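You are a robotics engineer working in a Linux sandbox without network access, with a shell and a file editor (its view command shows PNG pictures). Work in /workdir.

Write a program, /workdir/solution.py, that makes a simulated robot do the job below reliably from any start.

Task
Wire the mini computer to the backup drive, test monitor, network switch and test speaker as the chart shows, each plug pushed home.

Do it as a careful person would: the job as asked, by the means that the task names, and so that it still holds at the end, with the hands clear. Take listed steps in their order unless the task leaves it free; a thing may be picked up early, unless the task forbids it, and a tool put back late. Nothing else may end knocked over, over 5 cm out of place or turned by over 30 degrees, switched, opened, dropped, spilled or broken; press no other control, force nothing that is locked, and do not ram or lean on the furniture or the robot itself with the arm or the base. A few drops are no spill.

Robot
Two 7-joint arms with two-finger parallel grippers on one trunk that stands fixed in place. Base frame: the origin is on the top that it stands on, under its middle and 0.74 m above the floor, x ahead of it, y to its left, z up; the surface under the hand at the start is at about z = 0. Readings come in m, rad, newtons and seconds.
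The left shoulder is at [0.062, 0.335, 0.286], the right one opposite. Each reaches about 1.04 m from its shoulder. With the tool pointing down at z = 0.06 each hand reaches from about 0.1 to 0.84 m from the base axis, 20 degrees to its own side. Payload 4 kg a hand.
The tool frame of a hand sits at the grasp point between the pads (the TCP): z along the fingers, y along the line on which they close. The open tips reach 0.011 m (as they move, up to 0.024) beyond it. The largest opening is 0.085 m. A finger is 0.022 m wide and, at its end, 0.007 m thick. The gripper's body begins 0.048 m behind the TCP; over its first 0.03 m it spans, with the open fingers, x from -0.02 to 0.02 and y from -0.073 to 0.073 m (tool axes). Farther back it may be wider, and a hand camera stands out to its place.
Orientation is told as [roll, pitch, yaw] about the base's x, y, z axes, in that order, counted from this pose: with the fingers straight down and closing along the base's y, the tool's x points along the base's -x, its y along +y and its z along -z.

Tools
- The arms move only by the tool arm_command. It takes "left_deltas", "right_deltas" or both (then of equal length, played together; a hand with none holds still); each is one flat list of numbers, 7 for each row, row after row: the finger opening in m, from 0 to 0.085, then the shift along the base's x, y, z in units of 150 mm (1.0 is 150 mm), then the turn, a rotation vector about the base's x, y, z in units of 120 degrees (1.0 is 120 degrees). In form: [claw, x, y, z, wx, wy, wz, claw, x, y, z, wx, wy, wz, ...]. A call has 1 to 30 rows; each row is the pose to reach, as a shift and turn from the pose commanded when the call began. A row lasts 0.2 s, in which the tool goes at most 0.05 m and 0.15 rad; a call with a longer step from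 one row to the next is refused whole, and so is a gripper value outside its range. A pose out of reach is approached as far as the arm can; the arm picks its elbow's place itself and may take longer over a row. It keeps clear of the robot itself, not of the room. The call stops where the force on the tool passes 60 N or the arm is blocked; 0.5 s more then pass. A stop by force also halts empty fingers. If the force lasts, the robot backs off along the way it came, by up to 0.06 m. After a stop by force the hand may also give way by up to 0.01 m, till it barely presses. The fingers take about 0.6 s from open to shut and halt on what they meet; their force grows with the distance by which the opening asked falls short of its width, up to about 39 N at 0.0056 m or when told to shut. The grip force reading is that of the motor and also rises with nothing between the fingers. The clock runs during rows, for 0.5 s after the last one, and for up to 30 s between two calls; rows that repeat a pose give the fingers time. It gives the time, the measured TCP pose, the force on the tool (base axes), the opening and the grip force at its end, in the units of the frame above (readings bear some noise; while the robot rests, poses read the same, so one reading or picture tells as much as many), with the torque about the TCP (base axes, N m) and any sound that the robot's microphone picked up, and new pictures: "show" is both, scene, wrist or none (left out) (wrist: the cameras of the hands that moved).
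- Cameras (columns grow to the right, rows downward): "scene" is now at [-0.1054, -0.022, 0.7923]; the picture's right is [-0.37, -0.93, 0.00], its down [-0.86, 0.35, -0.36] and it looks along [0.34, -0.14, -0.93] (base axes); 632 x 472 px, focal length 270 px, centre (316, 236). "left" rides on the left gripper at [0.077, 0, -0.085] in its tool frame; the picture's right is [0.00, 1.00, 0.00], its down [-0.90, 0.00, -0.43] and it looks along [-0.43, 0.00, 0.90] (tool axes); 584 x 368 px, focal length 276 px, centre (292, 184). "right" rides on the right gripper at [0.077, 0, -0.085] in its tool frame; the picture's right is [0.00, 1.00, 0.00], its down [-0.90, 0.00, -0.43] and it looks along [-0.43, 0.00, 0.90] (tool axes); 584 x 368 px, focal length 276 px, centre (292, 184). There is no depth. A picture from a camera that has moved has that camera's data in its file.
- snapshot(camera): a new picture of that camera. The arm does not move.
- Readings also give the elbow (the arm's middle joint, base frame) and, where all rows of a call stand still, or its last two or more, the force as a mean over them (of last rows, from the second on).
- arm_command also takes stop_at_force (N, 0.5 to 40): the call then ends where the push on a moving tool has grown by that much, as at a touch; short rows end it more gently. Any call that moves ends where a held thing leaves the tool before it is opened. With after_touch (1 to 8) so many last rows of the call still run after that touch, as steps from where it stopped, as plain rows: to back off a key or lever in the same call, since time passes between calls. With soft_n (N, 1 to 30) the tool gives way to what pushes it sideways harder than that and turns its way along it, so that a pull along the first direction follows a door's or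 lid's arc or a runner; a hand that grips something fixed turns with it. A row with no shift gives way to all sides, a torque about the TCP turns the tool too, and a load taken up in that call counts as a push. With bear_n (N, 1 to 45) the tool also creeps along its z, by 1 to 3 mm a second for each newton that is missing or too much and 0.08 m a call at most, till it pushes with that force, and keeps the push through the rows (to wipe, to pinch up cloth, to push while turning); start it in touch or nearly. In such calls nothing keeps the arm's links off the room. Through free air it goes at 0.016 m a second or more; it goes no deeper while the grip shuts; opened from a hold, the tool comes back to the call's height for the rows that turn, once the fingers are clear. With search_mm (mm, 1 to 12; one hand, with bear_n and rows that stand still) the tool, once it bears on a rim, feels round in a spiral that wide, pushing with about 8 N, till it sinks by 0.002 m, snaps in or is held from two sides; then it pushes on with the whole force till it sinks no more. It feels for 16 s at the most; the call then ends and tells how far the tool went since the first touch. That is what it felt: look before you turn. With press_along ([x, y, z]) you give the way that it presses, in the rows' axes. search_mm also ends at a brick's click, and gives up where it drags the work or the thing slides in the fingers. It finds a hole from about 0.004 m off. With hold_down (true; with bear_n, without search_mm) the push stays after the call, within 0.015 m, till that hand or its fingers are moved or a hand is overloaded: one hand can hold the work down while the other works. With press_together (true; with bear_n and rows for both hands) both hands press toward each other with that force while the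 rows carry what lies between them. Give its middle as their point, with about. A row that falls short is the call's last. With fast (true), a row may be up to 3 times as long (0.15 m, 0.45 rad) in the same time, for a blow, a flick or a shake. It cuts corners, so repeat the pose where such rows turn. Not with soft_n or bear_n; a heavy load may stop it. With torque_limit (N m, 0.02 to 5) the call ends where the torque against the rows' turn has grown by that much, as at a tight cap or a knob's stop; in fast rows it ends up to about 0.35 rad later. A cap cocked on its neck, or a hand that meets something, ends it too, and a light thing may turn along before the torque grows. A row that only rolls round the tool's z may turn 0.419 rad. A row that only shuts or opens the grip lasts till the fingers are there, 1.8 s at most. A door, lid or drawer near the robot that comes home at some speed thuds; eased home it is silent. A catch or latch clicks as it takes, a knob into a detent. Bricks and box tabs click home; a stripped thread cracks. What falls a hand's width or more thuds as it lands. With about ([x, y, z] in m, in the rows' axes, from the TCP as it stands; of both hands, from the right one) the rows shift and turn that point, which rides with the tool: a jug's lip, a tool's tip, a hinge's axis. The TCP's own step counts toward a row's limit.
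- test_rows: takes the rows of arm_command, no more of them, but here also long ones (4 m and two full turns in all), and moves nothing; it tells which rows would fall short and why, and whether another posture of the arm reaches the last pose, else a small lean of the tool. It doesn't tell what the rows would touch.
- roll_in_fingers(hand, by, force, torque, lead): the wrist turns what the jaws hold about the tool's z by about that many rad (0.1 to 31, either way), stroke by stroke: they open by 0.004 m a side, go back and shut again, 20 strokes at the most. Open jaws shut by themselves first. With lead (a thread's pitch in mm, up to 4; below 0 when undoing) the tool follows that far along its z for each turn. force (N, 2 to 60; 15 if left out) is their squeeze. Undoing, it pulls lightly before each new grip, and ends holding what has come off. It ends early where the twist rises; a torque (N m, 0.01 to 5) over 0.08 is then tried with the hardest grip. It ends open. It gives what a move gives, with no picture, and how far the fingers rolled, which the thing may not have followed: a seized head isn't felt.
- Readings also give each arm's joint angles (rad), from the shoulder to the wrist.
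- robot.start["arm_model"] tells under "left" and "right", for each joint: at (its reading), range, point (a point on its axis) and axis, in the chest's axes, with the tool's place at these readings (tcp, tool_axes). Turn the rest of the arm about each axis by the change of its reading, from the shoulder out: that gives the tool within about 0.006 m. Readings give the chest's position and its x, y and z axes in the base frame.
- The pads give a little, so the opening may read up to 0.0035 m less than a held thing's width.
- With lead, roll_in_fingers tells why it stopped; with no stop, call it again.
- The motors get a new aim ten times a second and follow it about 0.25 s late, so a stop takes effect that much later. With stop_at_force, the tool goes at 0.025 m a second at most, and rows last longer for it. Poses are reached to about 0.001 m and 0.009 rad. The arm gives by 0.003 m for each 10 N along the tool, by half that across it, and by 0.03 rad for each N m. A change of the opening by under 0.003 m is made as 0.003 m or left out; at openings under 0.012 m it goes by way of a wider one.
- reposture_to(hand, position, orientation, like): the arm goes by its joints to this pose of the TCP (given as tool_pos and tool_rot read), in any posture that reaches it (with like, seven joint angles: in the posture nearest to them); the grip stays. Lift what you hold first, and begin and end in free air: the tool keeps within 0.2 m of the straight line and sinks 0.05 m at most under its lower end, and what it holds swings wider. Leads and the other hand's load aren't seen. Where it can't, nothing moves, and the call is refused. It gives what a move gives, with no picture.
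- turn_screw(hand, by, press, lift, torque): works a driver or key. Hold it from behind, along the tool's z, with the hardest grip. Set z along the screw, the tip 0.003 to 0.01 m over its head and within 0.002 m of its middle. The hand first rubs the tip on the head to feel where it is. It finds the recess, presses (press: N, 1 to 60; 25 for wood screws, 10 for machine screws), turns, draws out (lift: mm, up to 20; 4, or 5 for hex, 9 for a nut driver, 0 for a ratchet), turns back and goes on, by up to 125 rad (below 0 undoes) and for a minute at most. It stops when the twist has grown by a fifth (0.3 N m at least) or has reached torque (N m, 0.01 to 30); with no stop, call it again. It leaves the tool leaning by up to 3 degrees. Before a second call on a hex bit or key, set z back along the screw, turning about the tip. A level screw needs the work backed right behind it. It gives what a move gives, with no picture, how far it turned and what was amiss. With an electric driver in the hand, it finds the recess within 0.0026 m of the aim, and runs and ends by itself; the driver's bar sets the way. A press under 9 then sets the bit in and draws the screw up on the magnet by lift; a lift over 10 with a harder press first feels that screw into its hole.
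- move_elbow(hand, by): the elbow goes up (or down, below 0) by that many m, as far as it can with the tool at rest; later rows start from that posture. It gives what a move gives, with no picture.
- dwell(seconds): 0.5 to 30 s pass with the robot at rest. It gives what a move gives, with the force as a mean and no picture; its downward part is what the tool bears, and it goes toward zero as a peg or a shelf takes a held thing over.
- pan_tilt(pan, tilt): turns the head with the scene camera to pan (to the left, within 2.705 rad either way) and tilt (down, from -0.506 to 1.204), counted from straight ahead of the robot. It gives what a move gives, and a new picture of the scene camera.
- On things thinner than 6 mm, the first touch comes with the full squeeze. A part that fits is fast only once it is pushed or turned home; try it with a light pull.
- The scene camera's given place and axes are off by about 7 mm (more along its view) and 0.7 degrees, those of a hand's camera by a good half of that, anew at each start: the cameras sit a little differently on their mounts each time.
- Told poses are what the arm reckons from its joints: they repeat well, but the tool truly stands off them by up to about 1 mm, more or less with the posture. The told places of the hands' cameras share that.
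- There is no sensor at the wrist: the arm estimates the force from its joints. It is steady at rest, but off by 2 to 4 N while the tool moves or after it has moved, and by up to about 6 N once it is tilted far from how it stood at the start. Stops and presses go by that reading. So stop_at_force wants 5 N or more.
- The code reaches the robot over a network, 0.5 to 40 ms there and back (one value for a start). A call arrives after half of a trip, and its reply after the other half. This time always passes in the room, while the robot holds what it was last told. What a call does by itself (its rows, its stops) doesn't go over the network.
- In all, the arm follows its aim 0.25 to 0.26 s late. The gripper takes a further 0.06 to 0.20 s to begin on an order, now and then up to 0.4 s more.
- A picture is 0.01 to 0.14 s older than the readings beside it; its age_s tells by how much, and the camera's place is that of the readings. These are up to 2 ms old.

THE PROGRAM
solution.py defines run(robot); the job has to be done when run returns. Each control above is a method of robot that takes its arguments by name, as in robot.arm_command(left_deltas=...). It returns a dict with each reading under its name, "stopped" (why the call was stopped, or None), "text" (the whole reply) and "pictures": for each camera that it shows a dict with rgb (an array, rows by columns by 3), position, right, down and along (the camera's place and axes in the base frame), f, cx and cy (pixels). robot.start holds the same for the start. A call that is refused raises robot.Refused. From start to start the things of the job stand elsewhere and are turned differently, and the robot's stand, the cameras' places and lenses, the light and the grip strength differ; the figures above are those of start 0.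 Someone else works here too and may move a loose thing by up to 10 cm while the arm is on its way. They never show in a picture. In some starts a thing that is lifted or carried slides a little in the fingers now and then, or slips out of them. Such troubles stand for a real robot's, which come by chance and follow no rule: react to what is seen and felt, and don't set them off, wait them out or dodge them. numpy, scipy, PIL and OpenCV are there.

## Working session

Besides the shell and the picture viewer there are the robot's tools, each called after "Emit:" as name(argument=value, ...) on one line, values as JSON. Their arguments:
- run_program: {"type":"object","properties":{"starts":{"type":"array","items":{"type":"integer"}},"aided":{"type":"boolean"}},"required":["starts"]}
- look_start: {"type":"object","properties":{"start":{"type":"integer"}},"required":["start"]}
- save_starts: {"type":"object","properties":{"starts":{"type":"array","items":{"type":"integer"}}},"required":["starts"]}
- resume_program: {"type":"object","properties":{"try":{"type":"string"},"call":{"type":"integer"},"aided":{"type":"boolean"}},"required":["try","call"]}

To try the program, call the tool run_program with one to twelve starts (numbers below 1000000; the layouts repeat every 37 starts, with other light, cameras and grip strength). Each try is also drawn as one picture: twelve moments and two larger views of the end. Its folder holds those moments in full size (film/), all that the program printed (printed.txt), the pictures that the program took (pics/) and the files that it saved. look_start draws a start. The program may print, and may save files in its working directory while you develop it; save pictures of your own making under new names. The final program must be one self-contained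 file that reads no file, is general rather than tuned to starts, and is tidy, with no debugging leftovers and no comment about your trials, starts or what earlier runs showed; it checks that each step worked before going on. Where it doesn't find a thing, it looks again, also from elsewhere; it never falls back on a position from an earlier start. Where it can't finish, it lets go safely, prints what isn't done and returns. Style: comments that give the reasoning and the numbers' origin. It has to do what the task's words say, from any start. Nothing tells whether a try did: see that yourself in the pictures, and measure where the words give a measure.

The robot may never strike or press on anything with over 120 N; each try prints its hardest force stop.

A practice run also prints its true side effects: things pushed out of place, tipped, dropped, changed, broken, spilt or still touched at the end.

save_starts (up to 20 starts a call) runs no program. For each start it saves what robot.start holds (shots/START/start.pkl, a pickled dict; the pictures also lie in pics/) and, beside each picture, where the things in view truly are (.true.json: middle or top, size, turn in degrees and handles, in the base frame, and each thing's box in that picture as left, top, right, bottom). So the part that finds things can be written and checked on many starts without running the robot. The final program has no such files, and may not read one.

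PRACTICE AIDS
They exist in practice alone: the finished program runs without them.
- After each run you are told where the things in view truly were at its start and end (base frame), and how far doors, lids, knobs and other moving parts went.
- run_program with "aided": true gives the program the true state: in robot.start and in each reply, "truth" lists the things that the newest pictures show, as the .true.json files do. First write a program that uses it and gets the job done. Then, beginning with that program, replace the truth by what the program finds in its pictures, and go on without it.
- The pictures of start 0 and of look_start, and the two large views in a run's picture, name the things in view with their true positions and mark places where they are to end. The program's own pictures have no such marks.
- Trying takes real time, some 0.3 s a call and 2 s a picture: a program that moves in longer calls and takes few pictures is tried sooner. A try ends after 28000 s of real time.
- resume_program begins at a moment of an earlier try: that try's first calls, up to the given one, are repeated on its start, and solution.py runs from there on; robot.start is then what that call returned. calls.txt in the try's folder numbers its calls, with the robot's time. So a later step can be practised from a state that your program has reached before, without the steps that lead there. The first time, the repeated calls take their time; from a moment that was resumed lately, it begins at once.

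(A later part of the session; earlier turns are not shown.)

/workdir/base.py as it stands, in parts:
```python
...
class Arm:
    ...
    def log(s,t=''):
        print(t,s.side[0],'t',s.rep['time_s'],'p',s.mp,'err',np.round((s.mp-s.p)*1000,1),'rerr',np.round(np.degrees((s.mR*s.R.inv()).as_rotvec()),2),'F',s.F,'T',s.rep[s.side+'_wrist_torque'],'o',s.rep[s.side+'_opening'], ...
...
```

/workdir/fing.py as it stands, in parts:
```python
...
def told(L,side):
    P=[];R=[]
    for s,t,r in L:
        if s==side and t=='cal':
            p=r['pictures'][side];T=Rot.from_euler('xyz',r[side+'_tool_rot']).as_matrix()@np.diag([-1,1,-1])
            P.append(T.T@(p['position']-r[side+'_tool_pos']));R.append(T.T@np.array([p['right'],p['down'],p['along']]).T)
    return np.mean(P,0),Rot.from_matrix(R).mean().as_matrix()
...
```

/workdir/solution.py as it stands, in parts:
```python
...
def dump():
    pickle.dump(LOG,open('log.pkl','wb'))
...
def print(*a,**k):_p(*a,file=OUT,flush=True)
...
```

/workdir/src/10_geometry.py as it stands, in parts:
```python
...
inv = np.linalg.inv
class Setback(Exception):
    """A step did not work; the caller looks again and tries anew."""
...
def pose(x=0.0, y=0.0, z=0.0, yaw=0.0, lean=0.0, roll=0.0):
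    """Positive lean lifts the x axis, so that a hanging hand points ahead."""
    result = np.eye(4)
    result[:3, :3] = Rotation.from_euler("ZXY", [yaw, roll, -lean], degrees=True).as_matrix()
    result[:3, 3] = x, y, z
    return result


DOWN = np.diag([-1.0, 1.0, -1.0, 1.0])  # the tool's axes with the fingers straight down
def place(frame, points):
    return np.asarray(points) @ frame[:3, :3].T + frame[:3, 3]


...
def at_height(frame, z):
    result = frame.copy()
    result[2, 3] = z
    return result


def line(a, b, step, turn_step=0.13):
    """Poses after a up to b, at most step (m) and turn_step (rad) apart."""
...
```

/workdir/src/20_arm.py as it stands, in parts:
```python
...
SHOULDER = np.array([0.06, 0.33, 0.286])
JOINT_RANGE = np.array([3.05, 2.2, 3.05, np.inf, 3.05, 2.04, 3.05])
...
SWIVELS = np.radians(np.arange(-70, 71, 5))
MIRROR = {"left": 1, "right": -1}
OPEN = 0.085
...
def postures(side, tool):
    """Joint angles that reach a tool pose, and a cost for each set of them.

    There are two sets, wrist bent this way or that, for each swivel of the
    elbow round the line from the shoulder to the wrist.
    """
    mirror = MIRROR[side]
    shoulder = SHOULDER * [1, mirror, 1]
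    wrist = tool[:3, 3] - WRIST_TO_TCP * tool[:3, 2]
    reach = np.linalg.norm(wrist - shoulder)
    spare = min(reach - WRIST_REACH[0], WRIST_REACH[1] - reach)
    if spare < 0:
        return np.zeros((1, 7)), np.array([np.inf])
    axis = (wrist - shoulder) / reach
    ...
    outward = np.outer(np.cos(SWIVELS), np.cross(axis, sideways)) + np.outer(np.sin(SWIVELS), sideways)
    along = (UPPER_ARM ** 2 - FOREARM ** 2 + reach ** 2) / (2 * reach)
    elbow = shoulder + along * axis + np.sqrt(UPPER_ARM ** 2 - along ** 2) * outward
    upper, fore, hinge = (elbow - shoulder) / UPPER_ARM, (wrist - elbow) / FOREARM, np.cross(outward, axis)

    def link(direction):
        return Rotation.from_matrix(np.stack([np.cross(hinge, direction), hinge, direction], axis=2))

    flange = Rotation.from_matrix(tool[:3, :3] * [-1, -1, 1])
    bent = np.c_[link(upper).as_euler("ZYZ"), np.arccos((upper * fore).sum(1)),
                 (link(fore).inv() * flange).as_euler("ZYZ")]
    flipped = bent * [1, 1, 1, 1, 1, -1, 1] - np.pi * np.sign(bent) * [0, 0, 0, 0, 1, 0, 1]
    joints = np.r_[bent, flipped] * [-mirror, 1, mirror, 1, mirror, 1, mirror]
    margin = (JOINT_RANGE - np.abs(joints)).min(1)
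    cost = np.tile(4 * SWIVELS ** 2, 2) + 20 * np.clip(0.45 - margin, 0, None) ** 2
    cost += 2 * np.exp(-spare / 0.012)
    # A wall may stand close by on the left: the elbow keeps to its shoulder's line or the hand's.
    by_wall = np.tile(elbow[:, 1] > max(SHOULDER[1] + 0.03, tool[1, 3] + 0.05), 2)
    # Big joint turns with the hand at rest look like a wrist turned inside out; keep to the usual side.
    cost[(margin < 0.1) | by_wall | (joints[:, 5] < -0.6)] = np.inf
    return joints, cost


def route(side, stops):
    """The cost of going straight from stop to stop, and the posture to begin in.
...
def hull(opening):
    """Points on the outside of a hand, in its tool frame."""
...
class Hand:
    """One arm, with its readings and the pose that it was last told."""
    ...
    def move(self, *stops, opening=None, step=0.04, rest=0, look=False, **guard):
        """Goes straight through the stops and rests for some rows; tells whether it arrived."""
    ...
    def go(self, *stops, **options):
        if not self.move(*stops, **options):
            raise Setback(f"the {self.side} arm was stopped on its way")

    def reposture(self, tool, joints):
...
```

```bash
cd /workdir && cat > src/05_facts.py <<'E'
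E
cat > src/60_bench.py <<'E'
# ----------------------------------------------------- moving about the bench
SAFE_HEIGHT = 0.27   # the monitor is 0.2 high, and a change of posture may sink by 0.05
PARKED = {"left": pose(0.42, 0.28, 0.38, yaw=35) @ DOWN, "right": pose(0.40, -0.60, 0.38) @ DOWN}


def way_down(side, tool):
    """From safe height, nearer to the arm's own side where it reaches well, down to a pose."""
    top = at_height(tool, max(SAFE_HEIGHT, tool[2, 3]))
    top[:2, 3] += 0.3 * ([0.32, 0.15 * MIRROR[side]] - top[:2, 3])
    return [top, at_height(tool, max(0.16, tool[2, 3])), tool]


class Bench:
    """The two hands, of which one works while the other stands aside, and the devices found."""

    def __init__(self, robot):
        self.robot = robot
        self.hands = {side: Hand(robot, side) for side in MIRROR}
        self.devices = {}
        self.parked = set()

    def collides(self, side, stops, opening):
        way = stops[:1] + [p for a, b in zip(stops, stops[1:]) for p in line(a, b, 0.03, 0.2)]
        outside = hull(opening)
        points = np.concatenate([place(tool, outside) for tool in way])
        for name, frame in self.devices.items():
            local = place(inv(frame), points)
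            for front, back, width, top in DEVICES[name].boxes:
                if np.any((local[:, 0] > front - 0.001) & (local[:, 0] < back) & (local[:, 2] < top + 0.003)
                          & (np.abs(local[:, 1]) < width / 2 + 0.002)):
                    return True
        # The arms' bases and the head's post are upright columns of about 0.05 m radius.
        columns = [(0.06, 0.33), (0.06, -0.33), (-0.02, 0.0)]
        if any(np.hypot(*(points[:, :2] - column).T).min() < 0.075 for column in columns):
            return True
        other = PARKED["right" if side == "left" else "left"]
        return np.hypot(*(points[points[:, 2] > 0.3, :2] - other[:2, 3]).T).min(initial=1) < 0.11

    def cost(self, side, stops, opening):
        """How awkward it is to come down to the first stop and go on through the others."""
        stops = way_down(side, stops[0]) + stops[1:]
        cost = route(side, stops)[0]
        if cost == np.inf or self.collides(side, stops, opening):
            return np.inf
        return cost + 0.3 * (side in self.parked)

    def rise(self, hand):
        if hand.told[2, 3] < SAFE_HEIGHT - 0.02:
            for stop in way_down(hand.side, hand.told)[1::-1]:
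                hand.move(stop)

    def park(self, hand):
        if hand.side not in self.parked:
            self.rise(hand)
            hand.reposture(PARKED[hand.side], route(hand.side, [PARKED[hand.side]])[1])
            self.parked.add(hand.side)

    def bring(self, side, stops, opening, look=False):
        """Brings an empty hand to the first stop, in a posture that suits the other stops too."""
        for other in self.hands.values():
            if other.side != side:
                self.park(other)
        hand = self.hands[side]
        self.parked.discard(side)
        self.rise(hand)
        down = way_down(side, stops[0])
        hand.reposture(down[0], route(side, down + stops[1:])[1])
        hand.go(*down[1:], opening=opening, rest=2, look=look)
        return hand

    def look_at(self, target, lean, depth, sides=MIRROR):
        """A picture with the target in its middle, that far from an open hand's camera."""
        middle = pose(*CAMERA_PLACE + depth * CAMERA_AXIS)
        options = []
        for side, less, roll in itertools.product(sides, (0, 10, 20, 30), (0, -15, 15, -30, 30)):
            tool = target @ pose(lean=lean - less, roll=roll) @ DOWN @ inv(middle)
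            options.append((self.cost(side, [tool], OPEN) + (less / 12) ** 2 + (roll / 20) ** 2, side, tool))
        cost, side, tool = min(options, key=lambda option: option[0])
        if cost == np.inf:
            raise Setback("no hand can look there")
        return self.bring(side, [tool], OPEN, look=True)


E
cat > harness.py <<'E'

# ======================================================= dev harness (not in the final program)
import pickle as _pickle, time as _time, traceback as _tb
_OUT=open('out.txt','w');_LOG=[]
np.set_printoptions(precision=4,suppress=True,linewidth=220)
def note(*a):print(*a,file=_OUT,flush=True)
def _ps(T):
    e=Rotation.from_matrix(T[:3,:3]).as_euler('ZXY',degrees=True)
    return '(%.1f %.1f %.1f | y%.1f l%.1f r%.1f)'%(*(T[:3,3]*1000),e[0],-e[2],e[1])
class _Rec:
    def __init__(s,robot):
        s._r=robot;s.start=robot.start;s.Refused=robot.Refused;s.n=0;s._keep('start',{},robot.start)
    def _keep(s,name,kw,rep):
        r={k:v for k,v in rep.items() if k!='pictures'}
        r['pictures']={c:dict(p,rgb=cv2.imencode('.png',np.ascontiguousarray(p['rgb']))[1]) for c,p in (rep.get('pictures') or {}).items()}
        _LOG.append((s.n,name,kw,r))
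    def __getattr__(s,name):
        f=getattr(s._r,name)
        def g(**kw):
            s.n+=1
            try:rep=f(**kw)
            except s.Refused as e:
                note('#%d'%s.n,name,'REFUSED',e);raise
            s._keep(name,kw,rep)
            side=kw.get('hand') or ('left' if 'left_deltas' in kw else 'right')
            known=('time_s','left_','right_','chest','head','truth','left joints','right joints')
            extra=[l[:260] for l in rep['text'].split('\n') if l and not l.startswith(known)]
            if side+'_tool_pos' in rep:
                T=np.eye(4);T[:3,:3]=Rotation.from_euler('xyz',rep[side+'_tool_rot']).as_matrix();T[:3,3]=rep[side+'_tool_pos']
                note('#%d'%s.n,name[:3],side[0],'t%.0f'%rep['time_s'],_ps(T),'F',np.round(rep[side+'_ft_force'],1),'o%.1f'%(rep[side+'_opening']*1000),'q',np.round(rep[side+'_joint angles'],1),'ey%.2f'%rep[side+'_elbow'][1],'PIC' if rep.get('pictures') else '',*extra)
            else:note('#%d'%s.n,name,*extra)
            return rep
        return g
_run=run
def run(robot):
    global REC
    REC=_Rec(robot);t=_time.process_time()
    try:_run(REC)
    except Exception:
        note(_tb.format_exc());print(_tb.format_exc()[-400:])
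    finally:
        note('cpu %.0f'%(_time.process_time()-t))
        _pickle.dump(_LOG,open('log.pkl','wb'))
E
cat > exp_survey.py <<'E'
import collections
Device=collections.namedtuple('Device','boxes')
DEVICES={}
CAMERA_PLACE=np.array([0.077,0,-0.085]);CAMERA_AXIS=np.array([-0.43,0,0.903])
def run(robot):
    b=Bench(robot)
    def L(tag,*a,**k):
        try:
            h=b.look_at(*a,**k);_LOG[-1][3]['tag']=tag;return h
        except Setback as e:note('SETBACK',tag,e)
    for side,ys in (('right',(-0.40,-0.2)),('left',(0.0,0.22))):
        h=b.bring(side,[pose(0.25,0.08*MIRROR[side],0.10,lean=-15)@DOWN],OPEN,look=True);_LOG[-1][3]['tag']='cal'
        for y in ys:
            L('dev',pose(0.37,y,0.03),20,0.26,sides=[side])
        for y in ys:
            L('plugs',pose(0.29,y,0.0),-10,0.3,sides=[side])
    L('chart',pose(0.63,-0.06,0.13),35,0.36)
    b.park(b.hands['left'])
E
cat > build.py <<'E'
import sys,glob
parts=sys.argv[1:]
open('solution.py','w').write(''.join(open(p).read() for p in parts))
E
python3 build.py src/10_geometry.py src/20_arm.py src/60_bench.py exp_survey.py harness.py
cat > t2.py <<'E'
import time,pickle
exec(open('solution.py').read())
class R:start=pickle.load(open('shots/0/start.pkl','rb'));Refused=Exception
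b=Bench(R)
class H:pass
def bring(side,stops,o,look):note(side,_ps(stops[0]@DOWN),route(side,way_down(side,stops[0])))
note=print
b.bring=bring
t=time.time()
for side,ys in (('right',(-0.40,-0.2)),('left',(0.0,0.22))):
    print(b.cost(side,[pose(0.25,0.08*MIRROR[side],0.10,lean=-15)@DOWN],OPEN),route(side,[PARKED[side]]))
    for y in ys:b.look_at(pose(0.37,y,0.03),20,0.26,sides=[side])
    for y in ys:b.look_at(pose(0.29,y,0.0),-10,0.3,sides=[side])
b.look_at(pose(0.63,-0.06,0.13),35,0.36)
print(time.time()-t)
E
python3 t2.py
```

```text
0.02092656068550541 (np.float64(3.2622120589506215e-05), array([-0.6711,  0.2887, -0.    ,  1.2823, -0.    ,  1.5706, -2.4704]))
right (309.7 -400.0 171.5 | y-0.0 l10.0 r0.0) (np.float64(0.4845992228678503), array([ 2.0693,  0.3545,  2.3787,  2.1871, -0.3403,  1.0693, -2.6775]))
right (286.1 -166.7 154.5 | y-0.0 l20.0 r-15.0) (np.float64(0.02537713346076493), array([ 1.0794,  0.0083, -0.    ,  2.0821,  0.4727,  1.1542,  1.8919]))
right (271.1 -449.7 185.6 | y-0.0 l-10.0 r15.0) (np.float64(0.041239991089325974), array([-0.3709,  0.0465,  0.    ,  1.9936, -0.1793,  1.3659, -2.6877]))
right (271.1 -200.0 192.1 | y-0.0 l-10.0 r0.0) (np.float64(0.06889463807704144), array([-0.2211,  0.0933, -0.7609,  1.9318, -0.0265,  1.292 ,  2.6083]))
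0.02092656068550541 (np.float64(5.204009271638748e-07), array([ 0.138 ,  0.1178,  0.    ,  1.4994, -0.    ,  1.5244,  2.3927]))
left (286.1 0.0 158.8 | y-0.0 l20.0 r0.0) (np.float64(0.012404792488424257), array([ 1.1417,  0.0819, -0.    ,  1.9675,  0.3845,  0.9775,  1.8014]))
left (286.1 186.7 154.5 | y0.0 l20.0 r15.0) (np.float64(0.33193165738378677), array([2.644 , 0.1876, 1.7737, 2.111 , 0.2867, 1.0498, 2.1768]))
left (271.1 0.0 192.1 | y-0.0 l-10.0 r0.0) (np.float64(0.012470938349035628), array([ 0.7952,  0.2592, -0.    ,  1.6969, -0.1287,  1.3104,  2.3874]))
left (271.1 220.0 192.1 | y-0.0 l-10.0 r0.0) (np.float64(0.14102314750010314), array([-0.3751,  0.083 , -0.8748,  1.9475, -0.0209,  1.2941,  2.646 ]))
right (428.6 -60.0 282.0 | y-0.0 l35.0 r0.0) (np.float64(0.007557474882449847), array([ 0.9929,  0.0622, -0.    ,  2.0825,  0.7479,  0.7844,  1.6621]))
0.47788095474243164
```

```bash
cd /workdir && python3 - <<'E'
s=open('src/20_arm.py').read()
old=s[s.index("    bent = np.c_["):s.index("    return joints, cost")]
new='''    shoulders = both_ways(link(upper).as_euler("ZYZ"))
    wrists = both_ways((link(fore).inv() * flange).as_euler("ZYZ"))
    bend = np.arccos((upper * fore).sum(1))
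    joints = np.vstack([np.c_[s, bend, w] for s in shoulders for w in wrists])
    joints *= [-mirror, 1, mirror, 1, mirror, 1, mirror]
    margin = (JOINT_RANGE - np.abs(joints)).min(1)
    # Best is an upright elbow, an untwisted arm, and room to every limit.
    cost = np.tile(4 * SWIVELS ** 2, 4) + 0.05 * (joints[:, 2] ** 2 + joints[:, 4] ** 2)
    cost += 20 * np.clip(0.45 - margin, 0, None) ** 2 + 2 * np.exp(-spare / 0.012)
    # A wall may stand close by on the left: the elbow keeps to its shoulder's line or the hand's.
    by_wall = np.tile(elbow[:, 1] > max(SHOULDER[1] + 0.03, tool[1, 3] + 0.05), 4)
    cost[(margin < 0.1) | by_wall] = np.inf
'''
s=s.replace(old,new)
s=s.replace('''    flange = Rotation''','''    def both_ways(angles):
        return angles, angles * [1, -1, 1] - np.pi * np.sign(angles) * [1, 0, 1]

    flange = Rotation''')
s=s.replace('''    There are two sets, wrist bent this way or that, for each swivel of the
    elbow round the line from the shoulder to the wrist.
''','''    There are four sets, shoulder and wrist each bent this way or that, for each
    swivel of the elbow round the line from the shoulder to the wrist.
''')
open('src/20_arm.py','w').write(s)
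E
python3 build.py src/10_geometry.py src/20_arm.py src/60_bench.py exp_survey.py harness.py; python3 t2.py
```

```text
0.023031036483496786 (np.float64(3.2622120589506215e-05), array([-0.6711,  0.2887, -0.    ,  1.2823, -0.    ,  1.5706, -2.4704]))
right (286.1 -433.3 154.5 | y0.0 l20.0 r15.0) (np.float64(0.4128401071790714), array([-0.8448, -0.2986, -0.1541,  2.3192, -0.5357,  1.0654, -2.2413]))
right (286.1 -166.7 154.5 | y-0.0 l20.0 r-15.0) (np.float64(0.041230280406197486), array([ 1.0794,  0.0083, -0.    ,  2.0821,  0.4727,  1.1542,  1.8919]))
right (271.1 -449.7 185.6 | y-0.0 l-10.0 r15.0) (np.float64(0.04223032045121461), array([-0.3709,  0.0465,  0.    ,  1.9936, -0.1793,  1.3659, -2.6877]))
right (271.1 -200.0 192.1 | y-0.0 l-10.0 r0.0) (np.float64(0.08691026782861375), array([-0.2211,  0.0933, -0.7609,  1.9318, -0.0265,  1.292 ,  2.6083]))
0.023031036483496786 (np.float64(5.204009271638748e-07), array([ 0.138 ,  0.1178,  0.    ,  1.4994, -0.    ,  1.5244,  2.3927]))
left (286.1 0.0 158.8 | y-0.0 l20.0 r0.0) (np.float64(0.023573596962690426), array([ 1.1417,  0.0819, -0.    ,  1.9675,  0.3845,  0.9775,  1.8014]))
left (286.1 186.7 154.5 | y0.0 l20.0 r15.0) (np.float64(0.06167741578776424), array([ 1.0543, -0.0209, -0.    ,  2.111 ,  0.4764,  1.1445,  1.9132]))
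left (271.1 0.0 192.1 | y-0.0 l-10.0 r0.0) (np.float64(0.013513293854534682), array([ 0.7952,  0.2592, -0.    ,  1.6969, -0.1287,  1.3104,  2.3874]))
left (271.1 220.0 192.1 | y-0.0 l-10.0 r0.0) (np.float64(0.1773333651704769), array([-0.3751,  0.083 , -0.8748,  1.9475, -0.0209,  1.2941,  2.646 ]))
right (428.6 -60.0 282.0 | y-0.0 l35.0 r0.0) (np.float64(0.03482917943874789), array([ 0.9929,  0.0622, -0.    ,  2.0825,  0.7479,  0.7844,  1.6621]))
0.9871578216552734
```

Emit:
run_program(starts=[1,4,9,11,14,15,17,19], aided=true)

```text
start 1: the program ran to its end; ended at 137 s after 45 calls; force stops 0; side effects: none; picture: runs/007_start1/film.png
truly, at the start (base frame, m): white usb lead middle [0.239, 0.162, 0.003]; white plug middle [0.299, 0.092, 0.006], turned -99.0 degrees; white plug middle [0.318, 0.21, 0.006], turned -99.0 degrees; red video lead middle [0.206, 0.121, 0.003]; red plug middle [0.338, -0.016, 0.006], turned -81.0 degrees; red plug middle [0.287, 0.293, 0.006], turned -81.0 degrees; yellow network lead middle [0.272, -0.205, 0.003]; yellow plug middle [0.357, -0.147, 0.007], turned -99.0 degrees; yellow plug middle [0.336, -0.285, 0.007], turned -99.0 degrees; green audio lead middle [0.173, -0.185, 0.003]; green plug middle [0.241, 0.005, 0.006], turned -76.0 degrees; green plug middle [0.322, -0.321, 0.006], turned -76.0 degrees; test speaker middle [0.444, -0.377, 0.075], turned -98.0 degrees; network switch middle [0.458, -0.213, 0.031], turned -90.0 degrees; backup drive middle [0.439, 0.177, 0.055], turned -94.0 degrees; test monitor middle [0.458, 0.334, 0.101], turned -90.0 degrees
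truly, at the end (base frame, m): white usb lead middle [0.239, 0.162, 0.003]; white plug middle [0.299, 0.092, 0.006], turned -99.0 degrees; white plug middle [0.318, 0.21, 0.006], turned -99.0 degrees; red video lead middle [0.206, 0.121, 0.003]; red plug middle [0.338, -0.016, 0.006], turned -81.0 degrees; red plug middle [0.287, 0.293, 0.006], turned -81.0 degrees; yellow network lead middle [0.272, -0.205, 0.003]; yellow plug middle [0.357, -0.147, 0.007], turned -99.0 degrees; yellow plug middle [0.336, -0.285, 0.007], turned -99.0 degrees; green audio lead middle [0.173, -0.185, 0.003]; green plug middle [0.241, 0.005, 0.006], turned -76.0 degrees; green plug middle [0.322, -0.321, 0.006], turned -76.0 degrees; test monitor middle [0.458, 0.334, 0.101], turned -90.0 degrees; backup drive middle [0.439, 0.177, 0.055], turned -94.0 degrees; graphics card middle [0.436, -0.647, 0.04], turned -90.0 degrees; network card middle [0.267, -0.647, 0.04], turned -90.0 degrees

start 4: the program ran to its end; ended at 149 s after 45 calls; force stops 0; side effects: none; picture: runs/007_start4/film.png
truly, at the start (base frame, m): white usb lead middle [0.207, 0.018, 0.003]; white plug middle [0.267, -0.053, 0.006], turned -100.0 degrees; white plug middle [0.288, 0.065, 0.006], turned -100.0 degrees; red video lead middle [0.236, 0.135, 0.004]; red plug middle [0.347, -0.021, 0.006], turned -90.0 degrees; red plug middle [0.344, 0.292, 0.006], turned -90.0 degrees; yellow network lead middle [0.232, -0.174, 0.003]; yellow plug middle [0.332, -0.149, 0.007], turned -118.0 degrees; yellow plug middle [0.265, -0.272, 0.007], turned -118.0 degrees; green audio lead middle [0.163, -0.278, 0.003]; green plug middle [0.244, -0.093, 0.006], turned -80.0 degrees;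 green plug middle [0.302, -0.424, 0.006], turned -80.0 degrees; test speaker middle [0.435, -0.466, 0.075], turned -101.0 degrees; network switch middle [0.436, -0.319, 0.031], turned -80.0 degrees; backup drive middle [0.446, 0.074, 0.055], turned -86.0 degrees; mini computer middle [0.443, -0.108, 0.032], turned -89.0 degrees
truly, at the end (base frame, m): white usb lead middle [0.207, 0.018, 0.003]; white plug middle [0.267, -0.053, 0.006], turned -100.0 degrees; white plug middle [0.288, 0.065, 0.006], turned -100.0 degrees; red video lead middle [0.236, 0.135, 0.004]; red plug middle [0.347, -0.021, 0.006], turned -90.0 degrees; red plug middle [0.344, 0.292, 0.006], turned -90.0 degrees; yellow network lead middle [0.232, -0.174, 0.003]; yellow plug middle [0.332, -0.149, 0.007], turned -118.0 degrees; yellow plug middle [0.265, -0.272, 0.007], turned -118.0 degrees; green audio lead middle [0.163, -0.278, 0.003]; green plug middle [0.244, -0.093, 0.006], turned -80.0 degrees; green plug middle [0.302, -0.424, 0.006], turned -80.0 degrees; test monitor middle [0.458, 0.234, 0.101], turned -90.0 degrees; test speaker middle [0.435, -0.466, 0.075], turned -101.0 degrees; graphics card middle [0.436, -0.747, 0.04], turned -90.0 degrees; backup drive middle [0.446, 0.074, 0.055], turned -86.0 degrees

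start 9: the program ran to its end; ended at 149 s after 45 calls; force stops 0; side effects: none; picture: runs/007_start9/film.png
truly, at the start (base frame, m): white usb lead middle [0.235, -0.044, 0.003]; white plug middle [0.325, -0.067, 0.006], turned -64.0 degrees; white plug middle [0.273, 0.041, 0.006], turned -64.0 degrees; red video lead middle [0.167, 0.043, 0.003]; red plug middle [0.27, -0.118, 0.006], turned -92.0 degrees; red plug middle [0.282, 0.195, 0.006], turned -92.0 degrees; yellow network lead middle [0.234, -0.364, 0.003]; yellow plug middle [0.3, -0.285, 0.007], turned -84.0 degrees; yellow plug middle [0.316, -0.424, 0.007], turned -82.0 degrees; green audio lead middle [0.228, -0.329, 0.003]; green plug middle [0.341, -0.161, 0.006], turned -90.0 degrees; green plug middle [0.343, -0.497, 0.006], turned -90.0 degrees; test speaker middle [0.448, -0.504, 0.075], turned -93.0 degrees; backup drive middle [0.425, 0.021, 0.055], turned -86.0 degrees; mini computer middle [0.453, -0.158, 0.032], turned -92.0 degrees; wiring chart middle [0.661, -0.182, 0.133], turned -86.0 degrees
truly, at the end (base frame, m): white usb lead middle [0.235, -0.044, 0.003]; white plug middle [0.325, -0.067, 0.006], turned -64.0 degrees; white plug middle [0.273, 0.041, 0.006], turned -64.0 degrees; red video lead middle [0.167, 0.043, 0.003]; red plug middle [0.27, -0.118, 0.006], turned -92.0 degrees; red plug middle [0.282, 0.195, 0.006], turned -92.0 degrees; yellow network lead middle [0.234, -0.364, 0.003]; yellow plug middle [0.3, -0.285, 0.007], turned -84.0 degrees; yellow plug middle [0.316, -0.424, 0.007], turned -82.0 degrees; green audio lead middle [0.228, -0.329, 0.003]; green plug middle [0.341, -0.161, 0.006], turned -90.0 degrees; green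 plug middle [0.343, -0.497, 0.006], turned -90.0 degrees; test speaker middle [0.448, -0.504, 0.075], turned -93.0 degrees; test monitor middle [0.458, 0.184, 0.101], turned -90.0 degrees; graphics card middle [0.436, -0.797, 0.04], turned -90.0 degrees; backup drive middle [0.425, 0.021, 0.055], turned -86.0 degrees

start 11: the program ran to its end; ended at 150 s after 45 calls; force stops 0; side effects: none; picture: runs/007_start11/film.png
truly, at the start (base frame, m): white usb lead middle [0.154, -0.041, 0.003]; white plug middle [0.241, -0.076, 0.006], turned -72.0 degrees; white plug middle [0.203, 0.038, 0.006], turned -72.0 degrees; red video lead middle [0.097, -0.007, 0.003]; red plug middle [0.234, -0.14, 0.006], turned -79.0 degrees; red plug middle [0.175, 0.167, 0.006], turned -79.0 degrees; yellow network lead middle [0.168, -0.295, 0.003]; yellow plug middle [0.264, -0.257, 0.007], turned -112.0 degrees; yellow plug middle [0.213, -0.387, 0.007], turned -111.0 degrees; green audio lead middle [0.152, -0.353, 0.003]; green plug middle [0.259, -0.181, 0.006], turned -88.0 degrees; green plug middle [0.27, -0.517, 0.006], turned -88.0 degrees; test speaker middle [0.39, -0.512, 0.075], turned -95.0 degrees; backup drive middle [0.408, 0.031, 0.055], turned -90.0 degrees; wiring chart middle [0.615, -0.179, 0.133], turned -90.0 degrees; mini computer middle [0.384, -0.156, 0.032], turned -94.0 degrees
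truly, at the end (base frame, m): white usb lead middle [0.154, -0.041, 0.003]; white plug middle [0.241, -0.076, 0.006], turned -72.0 degrees; white plug middle [0.203, 0.038, 0.006], turned -72.0 degrees; red video lead middle [0.097, -0.007, 0.003]; red plug middle [0.234, -0.14, 0.006], turned -79.0 degrees; red plug middle [0.175, 0.167, 0.006], turned -79.0 degrees; yellow network lead middle [0.168, -0.295, 0.003]; yellow plug middle [0.264, -0.257, 0.007], turned -112.0 degrees; yellow plug middle [0.213, -0.387, 0.007], turned -111.0 degrees; green audio lead middle [0.152, -0.353, 0.003]; green plug middle [0.259, -0.181, 0.006], turned -88.0 degrees; green plug middle [0.27, -0.517, 0.006], turned -88.0 degrees; test speaker middle [0.39, -0.512, 0.075], turned -95.0 degrees; test monitor middle [0.377, 0.185, 0.101], turned -92.0 degrees; graphics card middle [0.386, -0.797, 0.04], turned -90.0 degrees; backup drive middle [0.408, 0.031, 0.055], turned -90.0 degrees

start 14: the program ran to its end; ended at 137 s after 45 calls; force stops 0; side effects: none; picture: runs/007_start14/film.png
truly, at the start (base frame, m): white usb lead middle [0.255, -0.016, 0.003]; white plug middle [0.347, -0.03, 0.006], turned -59.0 degrees; white plug middle [0.284, 0.073, 0.006], turned -58.0 degrees; red video lead middle [0.209, 0.186, 0.004]; red plug middle [0.314, 0.03, 0.006], turned -89.0 degrees; red plug middle [0.321, 0.342, 0.006], turned -90.0 degrees; yellow network lead middle [0.205, -0.129, 0.003]; yellow plug middle [0.295, -0.079, 0.007], turned -103.0 degrees; yellow plug middle [0.262, -0.215, 0.007], turned -103.0 degrees; green audio lead middle [0.176, -0.188, 0.003]; green plug middle [0.267, -0.007, 0.006], turned -82.0 degrees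; green plug middle [0.308, -0.34, 0.006], turned -82.0 degrees; backup drive middle [0.458, 0.181, 0.055], turned -90.0 degrees; test monitor middle [0.458, 0.334, 0.101], turned -90.0 degrees; network switch middle [0.436, -0.222, 0.031], turned -92.0 degrees; test speaker middle [0.456, -0.356, 0.075], turned -89.0 degrees
truly, at the end (base frame, m): white usb lead middle [0.255, -0.016, 0.003]; white plug middle [0.347, -0.03, 0.006], turned -59.0 degrees; white plug middle [0.284, 0.073, 0.006], turned -58.0 degrees; red video lead middle [0.209, 0.186, 0.004]; red plug middle [0.314, 0.03, 0.006], turned -89.0 degrees; red plug middle [0.321, 0.342, 0.006], turned -90.0 degrees; yellow network lead middle [0.205, -0.129, 0.003]; yellow plug middle [0.295, -0.079, 0.007], turned -103.0 degrees; yellow plug middle [0.262, -0.215, 0.007], turned -103.0 degrees; green audio lead middle [0.176, -0.188, 0.003]; green plug middle [0.267, -0.007, 0.006], turned -82.0 degrees; green plug middle [0.308, -0.34, 0.006], turned -82.0 degrees; test monitor middle [0.458, 0.334, 0.101], turned -90.0 degrees; backup drive middle [0.458, 0.181, 0.055], turned -90.0 degrees; graphics card middle [0.436, -0.647, 0.04], turned -90.0 degrees; network card middle [0.267, -0.647, 0.04], turned -90.0 degrees

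start 15: the program ran to its end; ended at 150 s after 45 calls; force stops 0; side effects: none; picture: runs/007_start15/film.png
truly, at the start (base frame, m): white usb lead middle [0.163, 0.055, 0.003]; white plug middle [0.222, -0.016, 0.006], turned -100.0 degrees; white plug middle [0.244, 0.102, 0.006], turned -100.0 degrees; red video lead middle [0.131, 0.057, 0.003]; red plug middle [0.294, -0.042, 0.006], turned -66.0 degrees; red plug middle [0.167, 0.245, 0.006], turned -66.0 degrees; yellow network lead middle [0.219, -0.272, 0.003]; yellow plug middle [0.296, -0.204, 0.007], turned -92.0 degrees; yellow plug middle [0.292, -0.344, 0.007], turned -92.0 degrees; green audio lead middle [0.159, -0.29, 0.003]; green plug middle [0.296, -0.142, 0.006], turned -99.0 degrees; green plug middle [0.244, -0.474, 0.006], turned -99.0 degrees; wiring chart middle [0.608, -0.115, 0.133], turned -89.0 degrees; test speaker middle [0.4, -0.458, 0.075], turned -87.0 degrees; mini computer middle [0.408, -0.101, 0.032], turned -90.0 degrees; backup drive middle [0.394, 0.079, 0.055], turned -90.0 degrees
truly, at the end (base frame, m): white usb lead middle [0.163, 0.055, 0.003]; white plug middle [0.222, -0.016, 0.006], turned -100.0 degrees; white plug middle [0.244, 0.102, 0.006], turned -100.0 degrees; red video lead middle [0.131, 0.057, 0.003]; red plug middle [0.294, -0.042, 0.006], turned -66.0 degrees; red plug middle [0.167, 0.245, 0.006], turned -66.0 degrees; yellow network lead middle [0.219, -0.272, 0.003]; yellow plug middle [0.296, -0.204, 0.007], turned -92.0 degrees; yellow plug middle [0.292, -0.344, 0.007], turned -92.0 degrees; green audio lead middle [0.159, -0.29, 0.003]; green plug middle [0.296, -0.142, 0.006], turned -99.0 degrees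; green plug middle [0.244, -0.474, 0.006], turned -99.0 degrees; test monitor middle [0.408, 0.234, 0.101], turned -90.0 degrees; test speaker middle [0.4, -0.458, 0.075], turned -87.0 degrees; graphics card middle [0.386, -0.747, 0.04], turned -90.0 degrees; backup drive middle [0.394, 0.079, 0.055], turned -90.0 degrees

start 17: the program ran to its end; ended at 137 s after 45 calls; force stops 0; side effects: none; picture: runs/007_start17/film.png
truly, at the start (base frame, m): white usb lead middle [0.208, 0.041, 0.003]; white plug middle [0.267, -0.031, 0.006], turned -101.0 degrees; white plug middle [0.289, 0.086, 0.006], turned -101.0 degrees; red video lead middle [0.134, 0.003, 0.003]; red plug middle [0.236, -0.158, 0.006], turned -92.0 degrees; red plug middle [0.249, 0.155, 0.006], turned -92.0 degrees; yellow network lead middle [0.257, -0.268, 0.003]; yellow plug middle [0.338, -0.206, 0.007], turned -96.0 degrees; yellow plug middle [0.324, -0.345, 0.007], turned -96.0 degrees; green audio lead middle [0.232, -0.296, 0.003]; green plug middle [0.326, -0.159, 0.006], turned -88.0 degrees; green plug middle [0.34, -0.494, 0.006], turned -88.0 degrees; backup drive middle [0.441, 0.074, 0.055], turned -93.0 degrees; test speaker middle [0.447, -0.457, 0.075], turned -96.0 degrees; network switch middle [0.447, -0.308, 0.031], turned -82.0 degrees; mini computer middle [0.458, -0.101, 0.032], turned -90.0 degrees
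truly, at the end (base frame, m): white usb lead middle [0.208, 0.041, 0.003]; white plug middle [0.267, -0.031, 0.006], turned -101.0 degrees; white plug middle [0.289, 0.086, 0.006], turned -101.0 degrees; red video lead middle [0.134, 0.003, 0.003]; red plug middle [0.236, -0.158, 0.006], turned -92.0 degrees; red plug middle [0.249, 0.155, 0.006], turned -92.0 degrees; yellow network lead middle [0.257, -0.268, 0.003]; yellow plug middle [0.338, -0.206, 0.007], turned -96.0 degrees; yellow plug middle [0.324, -0.345, 0.007], turned -96.0 degrees; green audio lead middle [0.232, -0.296, 0.003]; green plug middle [0.326, -0.159, 0.006], turned -88.0 degrees; green plug middle [0.34, -0.494, 0.006], turned -88.0 degrees; test monitor middle [0.458, 0.234, 0.101], turned -90.0 degrees; test speaker middle [0.447, -0.457, 0.075], turned -96.0 degrees; graphics card middle [0.436, -0.747, 0.04], turned -90.0 degrees; backup drive middle [0.441, 0.074, 0.055], turned -93.0 degrees

start 19: the program ran to its end; ended at 136 s after 45 calls; force stops 0; side effects: none; picture: runs/007_start19/film.png
truly, at the start (base frame, m): white usb lead middle [0.25, 0.038, 0.006]; white plug middle [0.298, -0.036, 0.006], turned -88.0 degrees; white plug middle [0.293, 0.084, 0.006], turned -89.0 degrees; red video lead middle [0.192, 0.175, 0.003]; red plug middle [0.29, 0.013, 0.006], turned -87.0 degrees; red plug middle [0.276, 0.326, 0.006], turned -88.0 degrees; yellow network lead middle [0.159, -0.091, 0.005]; yellow plug middle [0.202, -0.007, 0.007], turned -74.0 degrees; yellow plug middle [0.256, -0.118, 0.007], turned -63.0 degrees; green audio lead middle [0.161, -0.131, 0.004]; green plug middle [0.251, 0.049, 0.006], turned -84.0 degrees; green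 plug middle [0.292, -0.286, 0.006], turned -85.0 degrees; backup drive middle [0.457, 0.176, 0.055], turned -90.0 degrees; mini computer middle [0.458, -0.001, 0.032], turned -90.0 degrees; network switch middle [0.45, -0.215, 0.031], turned -88.0 degrees; test monitor middle [0.458, 0.334, 0.101], turned -90.0 degrees
truly, at the end (base frame, m): white usb lead middle [0.25, 0.038, 0.006]; white plug middle [0.298, -0.036, 0.006], turned -88.0 degrees; white plug middle [0.293, 0.084, 0.006], turned -89.0 degrees; red video lead middle [0.192, 0.175, 0.003]; red plug middle [0.29, 0.013, 0.006], turned -87.0 degrees; red plug middle [0.276, 0.326, 0.006], turned -88.0 degrees; yellow network lead middle [0.159, -0.091, 0.005]; yellow plug middle [0.202, -0.007, 0.007], turned -74.0 degrees; yellow plug middle [0.256, -0.118, 0.007], turned -63.0 degrees; green audio lead middle [0.161, -0.131, 0.004]; green plug middle [0.251, 0.049, 0.006], turned -84.0 degrees; green plug middle [0.292, -0.286, 0.006], turned -85.0 degrees; test monitor middle [0.458, 0.334, 0.101], turned -90.0 degrees; graphics card middle [0.436, -0.647, 0.04], turned -90.0 degrees; backup drive middle [0.457, 0.176, 0.055], turned -90.0 degrees; network card middle [0.267, -0.647, 0.04], turned -90.0 degrees
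```

```bash
cd /workdir && cut -c1-200 runs/007_start14/out.txt | awk 'NR<=14 || /PIC|cpu|SETB|REF|reach/' && cat > dev.py <<'E'
import pickle,cv2,numpy as np,glob
def load(run):
    L=pickle.load(open(f'runs/{run}/log.pkl','rb'))
    return L
def rgb(p):return cv2.imdecode(p['rgb'],cv2.IMREAD_COLOR) if p['rgb'].ndim<3 else p['rgb']
def dec(r):
    r=dict(r);r['pictures']={c:dict(p,rgb=rgb(p)) for c,p in r['pictures'].items()};return r
def sheet(ims,n,fn='v/a.png',scale=1):
    h=max(i.shape[0] for i in ims);w=max(i.shape[1] for i in ims)
    ims=[i if i.ndim==3 else np.dstack([i]*3) for i in ims]
    ims=[np.pad(np.clip(i,0,255).astype(np.uint8),((0,h-i.shape[0]+2),(0,w-i.shape[1]+2),(0,0))) for i in ims]
    ims+=[ims[0]*0]*(-len(ims)%n)
    im=np.vstack([np.hstack(ims[i:i+n]) for i in range(0,len(ims),n)])
    if scale!=1:im=cv2.resize(im,None,fx=scale,fy=scale,interpolation=cv2.INTER_AREA if scale<1 else cv2.INTER_CUBIC)
    cv2.imwrite(fn,im[...,::-1])
E
python3 - <<'E'
from dev import *
L=load('007_start14')
ims=[list(dec(r)['pictures'].values())[0]['rgb'][::-1,::-1] for n,name,kw,r in L if 'tag' in r]
sheet(ims,3)
E
```

```text
#1 rep l t2 (420.4 279.5 380.2 | y34.9 l-0.0 r0.1) F [-1.  -0.2 -1.4] o85.2 q [ 0.1  0.1 -0.   1.5  0.   1.5  2.4] ey0.33 
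#2 rep r t5 (270.9 -100.9 270.5 | y-0.2 l-14.8 r0.0) F [ 0.2 -0.8  0.6] o85.2 q [ 0.6  0.2 -0.   1.8 -0.2  1.4  2.5] ey-0.28 
#3 arm r t7 (249.3 -79.8 100.1 | y-0.2 l-14.9 r-0.1) F [ 1.   1.1 -0.1] o85.2 q [ 0.7  0.5 -0.1  2.1 -0.2  0.8  2.5] ey-0.21 PIC
#4 arm r t8 (249.5 -80.8 160.0 | y-0.2 l-14.7 r0.0) F [2.1 0.  0.4] o85.2 q [ 0.7  0.4 -0.1  2.  -0.2  1.   2.5] ey-0.24 
#5 arm r t9 (270.6 -101.1 270.1 | y-0.2 l-14.8 r0.0) F [ 0.   0.5 -0.9] o85.2 q [ 0.6  0.2 -0.1  1.8 -0.2  1.4  2.5] ey-0.29 
#6 rep r t24 (296.2 -348.6 269.6 | y-0.0 l20.1 r14.9) F [ 1.1  0.8 -1.4] o85.2 q [-0.8 -0.3 -0.1  2.3 -0.5  1.1 -2.2] ey-0.24 
#7 arm r t26 (285.7 -433.2 154.6 | y0.0 l20.2 r14.9) F [ 0.5 -0.3  0.5] o85.2 q [-0.9  0.1  0.1  2.5 -0.7  0.7 -1.6] ey-0.37 PIC
#8 arm r t27 (285.6 -433.5 160.1 | y-0.1 l20.2 r14.8) F [ 0.6 -1.6  0. ] o85.2 q [-0.9  0.1  0.1  2.5 -0.7  0.7 -1.6] ey-0.37 
#9 arm r t28 (295.7 -347.6 269.8 | y-0.1 l20.1 r14.6) F [ 1.1 -0.8 -2.2] o85.2 q [-0.8 -0.3 -0.1  2.3 -0.5  1.1 -2.3] ey-0.24 
#10 rep r t40 (296.5 -161.3 269.9 | y0.1 l20.0 r-15.1) F [-0.9 -0.3 -0.7] o85.2 q [ 0.7  0.  -0.4  2.1  0.5  1.2  1.9] ey-0.33 
#11 arm r t42 (286.1 -166.9 154.3 | y0.1 l20.1 r-15.1) F [ 0.7  0.5 -1. ] o85.2 q [ 0.8  0.2 -0.4  2.3  0.7  0.8  1.5] ey-0.26 PIC
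#12 arm r t43 (286.0 -166.7 159.9 | y0.1 l20.1 r-15.1) F [-0.2  0.2 -2. ] o85.2 q [ 0.8  0.2 -0.4  2.3  0.7  0.8  1.5] ey-0.27 
#13 arm r t44 (296.0 -161.7 270.6 | y0.2 l20.0 r-14.9) F [-0.2  0.6 -1.6] o85.2 q [ 0.7  0.  -0.4  2.1  0.5  1.2  1.9] ey-0.33 
#14 rep r t58 (285.7 -359.9 269.8 | y0.2 l-10.0 r15.0) F [ 0.4  0.2 -0.3] o85.2 q [-0.3  0.   0.1  2.  -0.2  1.4 -2.7] ey-0.34 
#15 arm r t60 (270.9 -450.0 185.4 | y0.2 l-10.0 r15.0) F [ 0.3  0.8 -0.1] o85.2 q [-0.6  0.2  0.1  2.1 -0.1  1.1 -2.4] ey-0.39 PIC
#19 arm r t80 (270.8 -200.2 192.7 | y-0.0 l-9.9 r0.0) F [ 1.2 -0.1  0.5] o85.2 q [-0.2  0.2 -0.7  2.1  0.1  1.   2.6] ey-0.35 PIC
#24 arm l t101 (249.9 80.5 100.1 | y-0.1 l-15.1 r0.0) F [-0.8  0.7 -1.5] o85.2 q [ 0.7  0.5 -0.1  2.1 -0.2  0.8  2.5] ey0.21 PIC
#28 arm l t108 (286.2 -0.2 159.1 | y-0.0 l19.9 r-0.1) F [-0.5 -0.2 -0.7] o85.2 q [ 1.2  0.3 -0.   2.1  0.6  0.7  1.5] ey0.20 PIC
#32 arm l t113 (285.5 186.8 154.1 | y0.1 l20.0 r15.1) F [-1.9  0.7 -0.6] o85.2 q [ 1.   0.2 -0.   2.4  0.7  0.7  1.6] ey0.26 PIC
#36 arm l t119 (270.8 -0.3 191.8 | y-0.1 l-10.0 r0.2) F [ 0.  -0.2 -1.4] o85.2 q [ 0.9  0.4 -0.1  1.8 -0.1  1.1  2.3] ey0.21 PIC
#40 arm l t126 (271.1 219.6 192.5 | y0.2 l-10.0 r-0.2) F [-1.2 -0.3 -1.2] o85.2 q [-0.3  0.2 -0.8  2.2  0.1  1.   2.6] ey0.36 PIC
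#44 arm l t134 (429.1 -60.0 282.2 | y-0.1 l35.0 r-0.2) F [-0.8  0.2 -1.6] o85.2 q [ 1.1  0.4 -0.1  1.7  0.7  0.9  1.6] ey0.20 PIC
cpu 1
```

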